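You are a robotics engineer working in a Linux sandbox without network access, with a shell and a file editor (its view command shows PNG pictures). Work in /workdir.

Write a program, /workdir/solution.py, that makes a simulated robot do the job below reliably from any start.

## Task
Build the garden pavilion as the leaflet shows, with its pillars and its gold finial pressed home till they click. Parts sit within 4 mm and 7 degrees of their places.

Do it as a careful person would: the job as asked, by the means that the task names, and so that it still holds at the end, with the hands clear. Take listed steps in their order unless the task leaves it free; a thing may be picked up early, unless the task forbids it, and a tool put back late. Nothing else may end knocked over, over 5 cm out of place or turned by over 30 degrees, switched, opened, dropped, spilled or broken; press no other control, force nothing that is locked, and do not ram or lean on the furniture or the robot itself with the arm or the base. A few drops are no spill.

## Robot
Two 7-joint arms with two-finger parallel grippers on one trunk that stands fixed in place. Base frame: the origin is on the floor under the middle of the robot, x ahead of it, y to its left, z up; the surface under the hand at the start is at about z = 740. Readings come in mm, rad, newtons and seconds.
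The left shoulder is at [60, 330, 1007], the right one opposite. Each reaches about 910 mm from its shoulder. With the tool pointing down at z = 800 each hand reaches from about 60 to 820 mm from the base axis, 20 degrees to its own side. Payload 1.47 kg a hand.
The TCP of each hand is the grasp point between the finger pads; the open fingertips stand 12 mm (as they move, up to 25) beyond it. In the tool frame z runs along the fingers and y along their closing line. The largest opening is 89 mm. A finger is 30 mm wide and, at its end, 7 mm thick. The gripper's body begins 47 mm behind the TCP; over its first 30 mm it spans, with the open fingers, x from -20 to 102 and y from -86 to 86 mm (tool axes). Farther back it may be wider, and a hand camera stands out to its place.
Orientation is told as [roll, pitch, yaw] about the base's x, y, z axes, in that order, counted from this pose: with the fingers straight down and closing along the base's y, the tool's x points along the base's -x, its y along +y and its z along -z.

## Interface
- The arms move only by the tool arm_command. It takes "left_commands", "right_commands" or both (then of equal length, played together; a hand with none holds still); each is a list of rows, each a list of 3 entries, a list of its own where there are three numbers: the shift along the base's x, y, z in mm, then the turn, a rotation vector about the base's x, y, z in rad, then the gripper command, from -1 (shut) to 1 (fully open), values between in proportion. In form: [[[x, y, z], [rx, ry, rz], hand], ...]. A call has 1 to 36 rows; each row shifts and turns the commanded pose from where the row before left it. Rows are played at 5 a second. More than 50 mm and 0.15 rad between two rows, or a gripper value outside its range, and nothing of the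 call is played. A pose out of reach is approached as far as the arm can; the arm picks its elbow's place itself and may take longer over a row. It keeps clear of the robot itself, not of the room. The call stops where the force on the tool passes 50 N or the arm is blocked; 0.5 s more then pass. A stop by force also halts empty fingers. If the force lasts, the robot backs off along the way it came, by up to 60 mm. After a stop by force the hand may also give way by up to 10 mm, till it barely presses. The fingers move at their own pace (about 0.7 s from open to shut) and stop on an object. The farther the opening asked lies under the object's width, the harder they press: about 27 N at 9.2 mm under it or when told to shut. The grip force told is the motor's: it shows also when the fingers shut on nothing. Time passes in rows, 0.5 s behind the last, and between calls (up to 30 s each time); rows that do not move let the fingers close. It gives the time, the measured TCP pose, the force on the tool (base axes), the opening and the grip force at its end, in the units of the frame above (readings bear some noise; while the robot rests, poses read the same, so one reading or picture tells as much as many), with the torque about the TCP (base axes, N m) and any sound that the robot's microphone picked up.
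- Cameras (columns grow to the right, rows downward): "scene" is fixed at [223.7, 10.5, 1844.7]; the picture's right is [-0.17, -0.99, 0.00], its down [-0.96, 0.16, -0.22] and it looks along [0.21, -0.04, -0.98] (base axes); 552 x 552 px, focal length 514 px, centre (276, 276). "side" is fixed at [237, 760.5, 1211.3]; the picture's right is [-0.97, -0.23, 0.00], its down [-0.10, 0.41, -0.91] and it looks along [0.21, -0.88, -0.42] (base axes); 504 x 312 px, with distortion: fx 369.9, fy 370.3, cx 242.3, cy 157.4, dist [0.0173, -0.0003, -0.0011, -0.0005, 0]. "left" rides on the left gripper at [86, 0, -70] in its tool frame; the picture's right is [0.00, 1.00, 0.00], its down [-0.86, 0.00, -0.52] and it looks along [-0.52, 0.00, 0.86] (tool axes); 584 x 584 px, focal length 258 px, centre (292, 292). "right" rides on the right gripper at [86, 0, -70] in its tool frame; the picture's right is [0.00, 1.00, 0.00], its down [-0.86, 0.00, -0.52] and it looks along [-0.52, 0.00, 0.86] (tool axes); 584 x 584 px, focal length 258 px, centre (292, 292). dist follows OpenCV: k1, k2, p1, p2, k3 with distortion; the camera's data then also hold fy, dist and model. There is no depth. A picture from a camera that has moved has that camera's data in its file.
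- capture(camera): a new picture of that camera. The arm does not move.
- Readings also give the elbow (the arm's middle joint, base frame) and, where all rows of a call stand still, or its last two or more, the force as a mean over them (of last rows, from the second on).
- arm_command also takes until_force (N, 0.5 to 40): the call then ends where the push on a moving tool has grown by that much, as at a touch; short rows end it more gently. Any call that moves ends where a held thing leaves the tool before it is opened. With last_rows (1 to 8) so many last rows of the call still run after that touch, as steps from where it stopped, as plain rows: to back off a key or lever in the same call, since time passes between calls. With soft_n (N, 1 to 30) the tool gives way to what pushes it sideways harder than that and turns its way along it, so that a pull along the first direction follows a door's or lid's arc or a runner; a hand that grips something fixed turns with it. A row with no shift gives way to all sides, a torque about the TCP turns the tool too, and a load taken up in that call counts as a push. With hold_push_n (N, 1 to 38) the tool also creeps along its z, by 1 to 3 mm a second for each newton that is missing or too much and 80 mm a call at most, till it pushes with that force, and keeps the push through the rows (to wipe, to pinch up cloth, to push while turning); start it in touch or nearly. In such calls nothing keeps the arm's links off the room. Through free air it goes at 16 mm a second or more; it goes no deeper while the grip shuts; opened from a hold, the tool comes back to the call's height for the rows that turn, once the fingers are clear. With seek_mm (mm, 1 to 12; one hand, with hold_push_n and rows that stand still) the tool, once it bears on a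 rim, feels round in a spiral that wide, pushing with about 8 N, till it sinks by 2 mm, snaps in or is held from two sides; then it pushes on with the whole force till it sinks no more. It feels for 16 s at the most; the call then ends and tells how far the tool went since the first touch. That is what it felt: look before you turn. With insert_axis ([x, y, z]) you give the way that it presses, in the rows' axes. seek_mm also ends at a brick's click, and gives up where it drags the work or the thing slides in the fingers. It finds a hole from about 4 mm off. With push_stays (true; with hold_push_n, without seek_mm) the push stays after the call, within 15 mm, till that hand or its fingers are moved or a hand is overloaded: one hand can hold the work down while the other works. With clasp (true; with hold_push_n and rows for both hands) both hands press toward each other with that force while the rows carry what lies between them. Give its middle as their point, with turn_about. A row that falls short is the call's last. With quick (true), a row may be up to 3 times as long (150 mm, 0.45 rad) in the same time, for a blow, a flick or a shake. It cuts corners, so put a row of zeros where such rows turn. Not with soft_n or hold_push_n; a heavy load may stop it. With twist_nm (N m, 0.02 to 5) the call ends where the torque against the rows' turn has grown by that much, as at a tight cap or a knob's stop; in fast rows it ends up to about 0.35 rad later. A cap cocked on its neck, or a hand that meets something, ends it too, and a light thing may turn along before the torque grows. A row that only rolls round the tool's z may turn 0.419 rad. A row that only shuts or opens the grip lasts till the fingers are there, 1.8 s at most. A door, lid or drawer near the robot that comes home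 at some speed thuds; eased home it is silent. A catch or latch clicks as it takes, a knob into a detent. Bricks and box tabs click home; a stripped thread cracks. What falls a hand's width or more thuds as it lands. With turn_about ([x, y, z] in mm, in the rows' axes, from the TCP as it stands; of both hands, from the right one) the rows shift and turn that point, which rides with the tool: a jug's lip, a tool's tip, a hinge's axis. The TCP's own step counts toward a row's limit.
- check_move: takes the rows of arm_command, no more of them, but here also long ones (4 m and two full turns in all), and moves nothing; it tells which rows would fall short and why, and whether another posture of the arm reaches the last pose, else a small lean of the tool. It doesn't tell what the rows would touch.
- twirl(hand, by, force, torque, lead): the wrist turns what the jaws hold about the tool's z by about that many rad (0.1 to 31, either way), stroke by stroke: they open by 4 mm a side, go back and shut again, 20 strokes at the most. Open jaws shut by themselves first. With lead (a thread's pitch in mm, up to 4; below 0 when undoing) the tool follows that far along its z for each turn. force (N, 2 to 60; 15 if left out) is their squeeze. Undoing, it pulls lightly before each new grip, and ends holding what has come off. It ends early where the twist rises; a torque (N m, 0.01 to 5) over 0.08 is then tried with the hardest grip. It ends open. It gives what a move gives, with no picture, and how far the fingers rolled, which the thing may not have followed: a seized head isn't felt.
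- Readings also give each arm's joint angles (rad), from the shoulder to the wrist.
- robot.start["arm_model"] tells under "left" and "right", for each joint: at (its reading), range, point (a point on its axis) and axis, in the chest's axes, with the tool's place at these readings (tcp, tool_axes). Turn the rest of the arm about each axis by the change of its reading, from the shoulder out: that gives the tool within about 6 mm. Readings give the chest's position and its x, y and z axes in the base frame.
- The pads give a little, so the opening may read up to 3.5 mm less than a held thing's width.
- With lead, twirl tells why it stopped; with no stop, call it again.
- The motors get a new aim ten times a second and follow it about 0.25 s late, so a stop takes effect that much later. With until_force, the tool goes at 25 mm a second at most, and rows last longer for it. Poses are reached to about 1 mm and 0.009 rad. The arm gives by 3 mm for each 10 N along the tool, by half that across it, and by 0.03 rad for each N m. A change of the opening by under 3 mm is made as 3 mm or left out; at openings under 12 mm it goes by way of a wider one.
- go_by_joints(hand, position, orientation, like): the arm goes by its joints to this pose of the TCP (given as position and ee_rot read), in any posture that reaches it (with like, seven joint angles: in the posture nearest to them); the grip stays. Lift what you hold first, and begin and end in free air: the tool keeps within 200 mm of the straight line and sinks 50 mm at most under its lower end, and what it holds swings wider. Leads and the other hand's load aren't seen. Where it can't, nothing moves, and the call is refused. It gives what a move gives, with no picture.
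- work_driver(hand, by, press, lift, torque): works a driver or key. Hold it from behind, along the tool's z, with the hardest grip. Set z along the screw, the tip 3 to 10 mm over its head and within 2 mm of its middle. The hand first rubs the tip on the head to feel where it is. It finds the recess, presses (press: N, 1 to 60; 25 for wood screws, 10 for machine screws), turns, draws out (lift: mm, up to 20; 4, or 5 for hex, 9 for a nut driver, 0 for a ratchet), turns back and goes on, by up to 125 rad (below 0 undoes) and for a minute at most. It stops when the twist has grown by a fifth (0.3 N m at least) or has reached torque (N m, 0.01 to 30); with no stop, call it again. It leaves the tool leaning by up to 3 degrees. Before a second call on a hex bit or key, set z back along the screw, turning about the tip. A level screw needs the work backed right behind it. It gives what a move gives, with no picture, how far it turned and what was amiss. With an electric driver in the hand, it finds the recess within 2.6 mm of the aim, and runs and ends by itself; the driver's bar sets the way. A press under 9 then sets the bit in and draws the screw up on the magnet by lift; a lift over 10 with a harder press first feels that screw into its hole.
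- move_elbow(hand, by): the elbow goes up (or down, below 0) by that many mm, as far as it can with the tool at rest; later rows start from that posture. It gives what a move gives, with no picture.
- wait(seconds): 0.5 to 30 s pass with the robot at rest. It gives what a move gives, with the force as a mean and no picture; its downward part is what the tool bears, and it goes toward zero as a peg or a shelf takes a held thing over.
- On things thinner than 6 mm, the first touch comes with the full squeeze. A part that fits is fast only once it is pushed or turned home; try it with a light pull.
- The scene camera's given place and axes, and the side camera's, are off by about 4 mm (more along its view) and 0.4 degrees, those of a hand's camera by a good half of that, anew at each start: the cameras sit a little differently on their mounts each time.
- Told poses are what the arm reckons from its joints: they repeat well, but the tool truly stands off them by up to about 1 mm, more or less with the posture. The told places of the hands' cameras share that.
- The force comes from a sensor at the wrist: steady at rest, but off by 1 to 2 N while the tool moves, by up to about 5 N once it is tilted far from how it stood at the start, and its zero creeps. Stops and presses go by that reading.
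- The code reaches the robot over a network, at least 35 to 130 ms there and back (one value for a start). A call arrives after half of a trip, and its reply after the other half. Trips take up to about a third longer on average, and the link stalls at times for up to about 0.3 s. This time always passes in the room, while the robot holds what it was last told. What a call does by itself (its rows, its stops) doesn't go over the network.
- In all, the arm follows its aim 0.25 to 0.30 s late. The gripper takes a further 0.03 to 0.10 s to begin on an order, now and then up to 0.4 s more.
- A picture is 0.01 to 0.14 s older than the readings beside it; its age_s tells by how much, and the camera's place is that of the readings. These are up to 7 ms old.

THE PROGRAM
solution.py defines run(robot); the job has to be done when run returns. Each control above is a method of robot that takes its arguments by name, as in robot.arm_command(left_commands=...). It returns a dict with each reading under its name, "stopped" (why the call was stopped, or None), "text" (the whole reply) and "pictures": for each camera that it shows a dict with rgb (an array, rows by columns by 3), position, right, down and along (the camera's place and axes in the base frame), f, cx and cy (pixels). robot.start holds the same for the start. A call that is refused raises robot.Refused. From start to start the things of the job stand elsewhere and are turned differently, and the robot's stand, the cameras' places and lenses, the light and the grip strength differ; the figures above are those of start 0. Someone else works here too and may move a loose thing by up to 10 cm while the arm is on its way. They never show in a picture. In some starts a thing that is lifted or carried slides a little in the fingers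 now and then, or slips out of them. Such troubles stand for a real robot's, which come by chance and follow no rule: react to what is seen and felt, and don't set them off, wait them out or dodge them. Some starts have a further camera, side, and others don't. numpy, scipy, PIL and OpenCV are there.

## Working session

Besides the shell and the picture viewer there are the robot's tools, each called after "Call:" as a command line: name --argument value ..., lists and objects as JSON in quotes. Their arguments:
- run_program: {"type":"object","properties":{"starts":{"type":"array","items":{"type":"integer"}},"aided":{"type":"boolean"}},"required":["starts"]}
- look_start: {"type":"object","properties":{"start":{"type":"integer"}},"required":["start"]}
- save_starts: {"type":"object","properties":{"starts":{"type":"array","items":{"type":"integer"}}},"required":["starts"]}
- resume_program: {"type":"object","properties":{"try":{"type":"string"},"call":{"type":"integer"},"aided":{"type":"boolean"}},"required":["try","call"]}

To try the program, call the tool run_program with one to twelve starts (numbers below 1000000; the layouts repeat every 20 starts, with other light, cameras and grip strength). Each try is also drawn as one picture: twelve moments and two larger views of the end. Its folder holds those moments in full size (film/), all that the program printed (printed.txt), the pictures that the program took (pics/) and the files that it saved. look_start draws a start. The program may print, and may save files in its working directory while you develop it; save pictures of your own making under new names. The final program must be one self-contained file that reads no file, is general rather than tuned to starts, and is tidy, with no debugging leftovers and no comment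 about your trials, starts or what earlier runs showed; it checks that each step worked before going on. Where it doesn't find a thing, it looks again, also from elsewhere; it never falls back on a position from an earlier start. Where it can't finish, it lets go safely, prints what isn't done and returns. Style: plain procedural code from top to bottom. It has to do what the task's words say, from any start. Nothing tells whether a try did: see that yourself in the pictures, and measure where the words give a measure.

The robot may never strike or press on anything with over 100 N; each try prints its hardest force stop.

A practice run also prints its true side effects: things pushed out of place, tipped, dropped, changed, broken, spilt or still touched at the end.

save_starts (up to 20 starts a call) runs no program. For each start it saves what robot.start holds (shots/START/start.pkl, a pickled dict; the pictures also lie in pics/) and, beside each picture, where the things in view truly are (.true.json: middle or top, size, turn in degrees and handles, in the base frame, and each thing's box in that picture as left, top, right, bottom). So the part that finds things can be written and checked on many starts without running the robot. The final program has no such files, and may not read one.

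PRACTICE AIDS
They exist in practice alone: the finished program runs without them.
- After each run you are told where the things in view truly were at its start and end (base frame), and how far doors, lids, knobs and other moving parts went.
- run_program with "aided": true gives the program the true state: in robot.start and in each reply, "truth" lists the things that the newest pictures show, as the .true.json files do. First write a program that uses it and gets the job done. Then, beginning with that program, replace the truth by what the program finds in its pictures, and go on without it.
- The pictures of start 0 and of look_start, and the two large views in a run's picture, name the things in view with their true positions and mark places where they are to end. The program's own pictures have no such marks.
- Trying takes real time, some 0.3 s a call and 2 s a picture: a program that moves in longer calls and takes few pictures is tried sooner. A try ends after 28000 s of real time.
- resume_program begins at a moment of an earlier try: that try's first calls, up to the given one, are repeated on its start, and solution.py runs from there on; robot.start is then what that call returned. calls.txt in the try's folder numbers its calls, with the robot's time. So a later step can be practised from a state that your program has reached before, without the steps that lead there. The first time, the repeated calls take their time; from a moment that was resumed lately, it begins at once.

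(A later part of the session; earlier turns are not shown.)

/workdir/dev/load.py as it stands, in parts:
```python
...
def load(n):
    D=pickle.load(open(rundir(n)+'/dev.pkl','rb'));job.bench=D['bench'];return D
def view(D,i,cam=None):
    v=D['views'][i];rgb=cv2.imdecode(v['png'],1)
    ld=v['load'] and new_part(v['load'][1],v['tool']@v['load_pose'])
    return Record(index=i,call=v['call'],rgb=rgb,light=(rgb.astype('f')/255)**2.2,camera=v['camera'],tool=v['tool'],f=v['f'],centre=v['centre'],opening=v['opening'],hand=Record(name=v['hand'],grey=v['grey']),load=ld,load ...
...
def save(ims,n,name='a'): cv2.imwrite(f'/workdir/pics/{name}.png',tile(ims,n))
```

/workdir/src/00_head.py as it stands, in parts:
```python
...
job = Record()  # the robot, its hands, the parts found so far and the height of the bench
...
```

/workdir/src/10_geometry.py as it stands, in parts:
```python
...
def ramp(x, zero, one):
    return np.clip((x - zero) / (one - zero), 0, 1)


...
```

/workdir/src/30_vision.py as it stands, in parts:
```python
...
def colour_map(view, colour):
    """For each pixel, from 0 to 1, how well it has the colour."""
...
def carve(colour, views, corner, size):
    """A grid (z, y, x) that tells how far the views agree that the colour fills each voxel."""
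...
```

View /workdir/runs/014_start0/film.png

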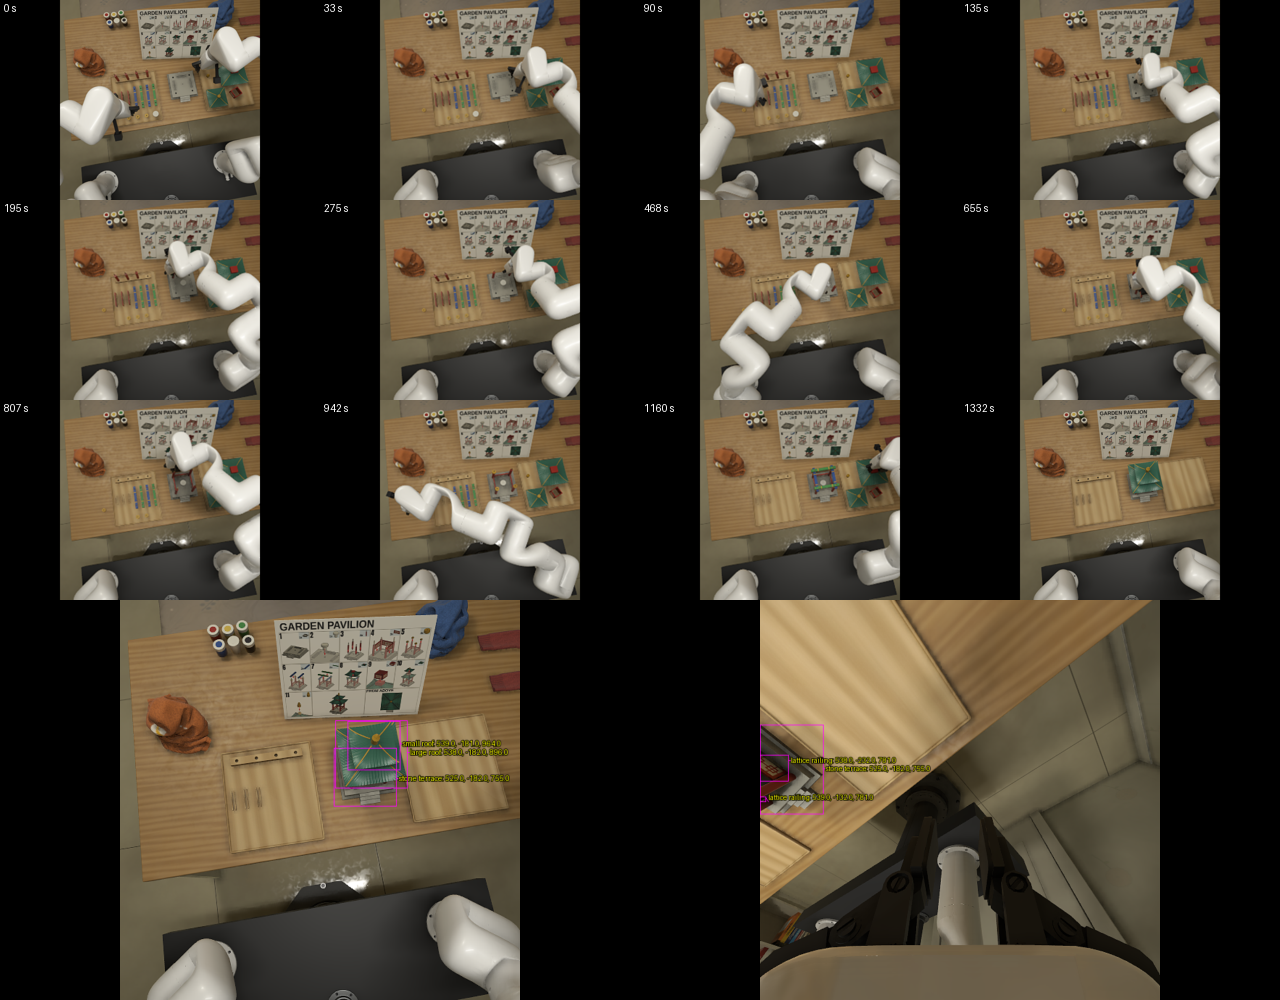

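```bash
cd /workdir && ./lg 14.0 775 791 all | cut -c1-220; python3 -m dev.sh 14.0 430 0 - 699:window 727:window 752:small 759:finial 788:- 791:finial; cat dev/dims.py
```

```text
[775] . r 3 {'until_force': 4} t 1308.4 [539.5 -181.6 1023.7] err [0.1 -0.1 -0.1] [5. -3. -0.] F [-1.3 -0.3 0.3] w 18.9 
[776] load [0.78 0.77 0.76 0.76] [0.23 0.01 -0.12 0.4 0.08 -0.] 
[776] building 0.862 [-0.22 -0.02 0.23] [0.25 0.19 0.19] 186
[776] under small roof 0.928 [0. 0.02 -0.] [1.14 0.42 195.03] 0.24
[776] line up 5.215 [0.23 -0.01] 0.0
[777] . r 16 {'until_force': 3} t 1312.3 [539.9 -181.4 1013.9] err [0.5 0.2 8.1] [1. 1. -0.] F [-1.5 -0.4 1.1] w 18.9 STOP 12 changed by as much as was asked; the comm 
[777] lowered [0. 0.] 3 2.116 [0.74 -0.12] [-1.5 -0.4 1.1]
[778] . r 2 t 1313.3 [540.1 -181.3 1013.8] err [0.2 0.1 1.9] [0. -2. -0.] F [-1.8 -0.6 3.5] w 18.9 
[779] . r 2 t 1314.5 [540. -181. 1013.7] err [0.1 0.4 1.9] [-4. 2. 1.] F [-1.1 -0.8 5.9] w 18.9 
[780] . r 2 t 1315.5 [539.9 -181.2 1013.7] err [0. 0.2 2.] [-2. -7. 0.] F [-1.6 -0.3 8.5] w 18.9 
[781] . r 2 t 1316.5 [540.3 -181.4 1013.6] err [0.4 0. 1.9] [4. -0. -0.] F [-2.4 -0.3 11.2] w 18.9 
[782] . r 2 t 1317.6 [540.3 -181.2 1013.5] err [0.4 0.2 1.9] [0. -2. -0.] F [-2.1 -0.5 14.] w 18.9 
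[783] . r 2 t 1318.6 [540.3 -181.1 1013.4] err [0.4 0.3 1.9] [1. -4. -0.] F [-2.2 -0.7 15.3] w 18.9 
[784] . r 2 t 1319.7 [539.9 -181.4 1011.9] err [0. 0. 0.5] [3. -5. 2.] F [-2.5 0.1 16.3] w 18.9 {'heard': 'snap'}
[784] pressed True [-2.5 0.1 16.3] 2.0
[785] . r 4 t 1321.9 [540.2 -181. 1012.1] err [0.3 0.4 0.2] [-1. 5. -0.] F [-2.5 -1.3 2.9] w 18.9 
[786] . r 2 t 1323.1 [540.4 -180.9 1011.1] err [0.2 0.1 -1.] [0. 0. 0.] F [-1.4 -0.3 0.2] w 28.4 
[787] . r 6 t 1325.0 [539.8 -180.9 1058.2] err [-0.6 0. 0.1] [0. 0. 0.] F [-1.4 -0.2 -0.1] w 28.4 
[788] building 0.892 [-0.33 0.38 -0.93] [-1.48 1.21 3.27] 155
[789] . r 2 t 1326.4 [540.1 -180.7 1066.2] err [0.2 0. 0.1] [1. 0. -1.] F [-1.2 -0.2 0.2] w 28.4 
[790] . r 0 sag 0 side 0 t 1327.6 [464.1 -198.5 1088.7] err [-0.3 -0.4 -0.1] [0. -4. -1.] F [-1.6 -0.5 0.1] w 28.4 
[791] PLACED finial 0.792 [2.39 0.12 250.46] [1.12 0.12 2.43] [0.06 0.01 -0.]
from dev.load import *
M={
'pillar':(lambda r,h,pr,ph,tr,th,gr,gh:[rod(r,(0,h)),rod(pr,(h,ph)),rod(gr,(-gh,0)),rod(tr,(ph,th),foot=pr)],[7.45,85,2.65,116,1.6,118.5,4.2,11]),
'table':(lambda r,a,h,r1,r0:[rod(r,(a,h)),rod(r1,(0,a),foot=r0)],[17,18.6,27.8,7,8.8]),
'railing':(lambda a,b,h:[box(a,b,(0,h))],[41.5,2.5,34]),
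'capital':(lambda r,h,i:[rod(r,(h,12)),ring(i,12)],[11,2.4,3.1]),
'beam':(lambda a,b,h,r,x:[box(a,b,(0,h))]+[ring(r,z,s*x) for s in SIDES for z in (0,h)],[68,7,11,3.4,50]),
'terrace':(lambda a,h0,b,d,r,g,i,o,gh,bay:[box(a,a,(h0,d)),box(b,b,(0,h0)),rod(2.5,(d,31))]+[ring(r,d,p*bay,q*bay) for p,q in CORNERS]+[box(g,(p*bay+q*i,p*bay+q*o),(d,gh)) for p,q in CORNERS]+[box((bay+s*i,bay+s*o),g,(d,gh)) for s in SIDES],[73.8,7,82,24,4.8,29.8,3,5.75,29.8,50]),
'large roof':(lambda a,z0,z1,h0,h1,h2,h3:[box(a,a,(z0,z1))]+ridges(29,79,(h0,h1,h2,h3)),[19.7,49.6,64.8,47.6,36.8,30.2,32.6]),
'small roof':(lambda a,z0,z1,b,z2,h0,h1,h2,h3:[rod(a,(z0,z1)),rod(b,(z1,z2))]+ridges(13,53,(h0,h1,h2,h3)),[9,41,53,2.3,60,37.8,27,20,20]),
'window storey':(lambda a,b,h:walls(a,b,(0,h)),[20.7,25,30]),
'finial':(lambda r,h,f,r2,h2,t,z0,z1,r3:[rod(r,(0,h),foot=f),rod(r2,(h,h2),foot=r),rod(t,(z0,z1),foot=r3)],[9.45,11.8,9,4.4,17.5,.8,21.8,31,6.4]),
}
def solve(name,run,sel,sig=1.,cap=14):
    fn,x0=M[name];x0=np.array(x0,float)+1e-3;x=x0.copy();D=load(run);S=[]
    ks=[k for k,F in enumerate(D['fits']) if name in F['group'][0][1] and sel(F,D)]
    for k in ks[::max(1,len(ks)//cap)]:
        F,g,V=refit_setup(D,k)
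        for v,(c,t) in zip(V,F['cams']): v.camera,v.tool=c,t
        if F['doubt'][:3].tolist()==[.5,.5,1]:
            G=next((G for G in D['fits'][k:k+4] if G['doubt'][1]==1),None)
            if G is None: continue
            v=view(D,G['views'][0]);v.load=g[0][0];c=G['change']*(0,1,0,1,0,1);ab=shifted(G['axes'],apply(G['group'][0][2],g[0][0].kind.middle)-G['axes'][:3,3])
            Mv=inv(ab@frame(c[:3],c[3:])@inv(ab));v.camera=Mv@v.camera;v.tool=Mv@v.tool;V.append(v)
        S.append([g[0][0],levelled(F['result'],g[0][0].kind.middle),V,job.parts,np.zeros(6)])
    if not S: return
    doubt=np.array([2,2,2,.002,.002,.02])
    def setk(p,x): e=fn(*x);p.kind=Record(**{**vars(KIT[p.name]),'edges':e,'solids':solid(e)+KIT[p.name].solids[len(solid(KIT[p.name].edges)):]})
    def pts(p,T,v): return np.vstack([apply(T,outline(s,apply(inv(T),v.camera[:3,3]))[0]) for s in p.kind.edges])
    for it in range(4):
        B=[]
        for p,T,V,parts,ch in S:
            job.parts=parts;about=frame(apply(T,p.kind.middle));Tm=about@frame(ch[:3],ch[3:])@inv(about)@T;J=[];r=[];w=[]
            for v in V:
                setk(p,x);P,px,n=visible_edges(v,[(p,Tm)])
                if len(P)<6: continue
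                A=pts(p,Tm,v);idx=np.array([np.abs(A-q).sum(1).argmin() for q in P]);jd=[]
                for i in range(len(x)):
                    y=x.copy();y[i]+=1e-6;setk(p,y);A2=pts(p,Tm,v)
                    jd.append(((project(v,A2[idx])-px)*n).sum(1)*1e6 if len(A2)==len(A) else 0*px[:,0])
                o,pl=nearest_edges(v,px,n,2.5);J.append(np.c_[edge_motion(v,P,px,n,about),np.array(jd).T]);r.append(o);w.append(pl)
            B.append((np.vstack(J),np.concatenate(r),np.concatenate(w)))
        N=6*len(S)+len(x);dx=np.zeros(N)
        for _ in range(5):
            H=np.diag(np.r_[np.tile(doubt,len(S)),sig+0*x]**-2.);gr=-H@np.r_[np.concatenate([s[4] for s in S]),x-x0];res=[]
            for j,(J,r,w) in enumerate(B):
                ii=np.r_[6*j+np.arange(6),6*len(S)+np.arange(len(x))];e=r-J@dx[ii];ww=4*w/(1+(e/.7)**2)**2;res.append((abs(e)<.75)*w)
                H[np.ix_(ii,ii)]+=J.T@(J*ww[:,None]);gr[ii]+=J.T@(ww*r)
            dx=np.linalg.solve(H,gr)
        for j,s in enumerate(S): s[4]+=dx[6*j:6*j+6]
        x+=dx[6*len(S):]
    print(name,run,len(S),x,'share',np.concatenate(res).mean().round(2),'z',np.array([s[1][2,3]+s[4][2]-job.bench for s in S]))
if __name__=='__main__':
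    for name in sys.argv[1].split(','):
        for run in sys.argv[2:]:
            if name=='terrace': solve(name,run,lambda F,D:len(F['group'])<=3 and F['share']>.8 and F['call']>12);continue
            solve(name,run,lambda F,D:F['doubt'][:3].tolist()==[.5,.5,1] and F['share']>.6)
            solve(name,run,lambda F,D:F['doubt'][:3].tolist()==[1,1,1.5] and F['share']>.6)
```

View /workdir/pics/a.png

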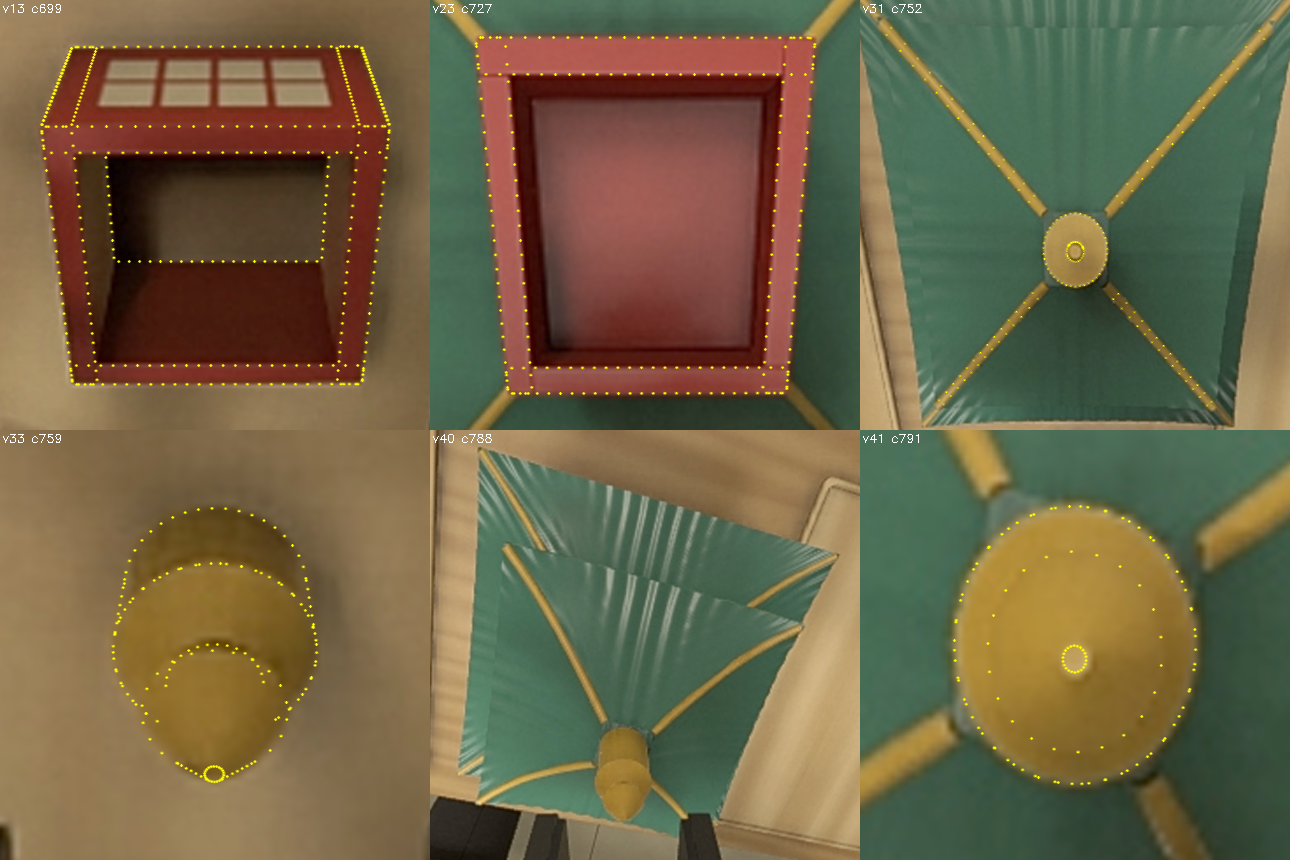

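```bash
cd /workdir && grep -h "TROUBLE" runs/0{08,09,10,11,12,13}*/log.txt | cut -c1-100; grep -h "pick look" runs/013*/log.txt | awk '{print $NF, $4}' | sort -n | tail -5; cat > dev/t_bare.py <<'EOF'
from dev.load import *
ims=[]
for run in sys.argv[1:]:
    D=load(run)
    for idx in (range(20,24),):
        V=[view(D,i) for i in idx]
        c=np.mean([v.camera[:3,3] for v in V],0)
        for v in V:
            colour_map(v,'red')
            tone=np.log(cv2.GaussianBlur(v.rgb.astype(np.float32),(0,0),0.6).sum(2)+12)
            v.maps['bare']=ramp(np.abs(ndimage.gaussian_laplace(tone,1.2))+0.5*ndimage.gaussian_gradient_magnitude(tone,1),0.03,0.015).astype('f')
            v.maps['tone']=(v.rgb.mean(2)/255).astype('f')
        corner=np.array([c[0]-280,c[1]-280,job.bench+4])
        b=carve('bare',V,corner,[280,280,1])[0];t=carve('tone',V,corner,[280,280,1])[0]**.5
        d=ndimage.distance_transform_edt(b>0.5)*2
        im=np.dstack([t,t+0.3*(d>10),t+0.5*(b<=.5)]).clip(0,1)
        ims.append(cv2.resize((im*255).astype('uint8'),(420,420)))
save(ims,3)
EOF
ls runs/*/dev.pkl; python3 -m dev.t_bare 13.0 13.3 13.10 11.1 11.4 11.9
```

```text
[374] TROUBLE the capital is no longer where it was
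[625] TROUBLE the pavilion is not where it was
[333] TROUBLE the capital is no longer where it was
[369] TROUBLE the left hand did not arrive
[612] TROUBLE the pavilion is not where it was
[68] TROUBLE the table is no longer where it was
[439] TROUBLE the railing does not go into its place
[68] TROUBLE the table is no longer where it was
[83] TROUBLE the table is no longer where it was
[380] TROUBLE the capital is no longer where it was
[409] TROUBLE the capital is no longer where it was
[448] TROUBLE the capital is no longer where it was
[487] TROUBLE the capital is no longer where it was
0.629 railing
0.646 railing
0.698 table
0.749 railing
0.752 table
runs/007_start2/dev.pkl
runs/008_start12/dev.pkl
runs/008_start13/dev.pkl
runs/008_start17/dev.pkl
runs/008_start18/dev.pkl
runs/008_start2/dev.pkl
runs/008_start3/dev.pkl
runs/009_start6/dev.pkl
runs/010_start6/dev.pkl
runs/011_start1/dev.pkl
runs/011_start4/dev.pkl
runs/011_start6/dev.pkl
runs/011_start9/dev.pkl
runs/012_start9/dev.pkl
runs/013_start0/dev.pkl
runs/013_start10/dev.pkl
runs/013_start3/dev.pkl
runs/014_start0/dev.pkl
```

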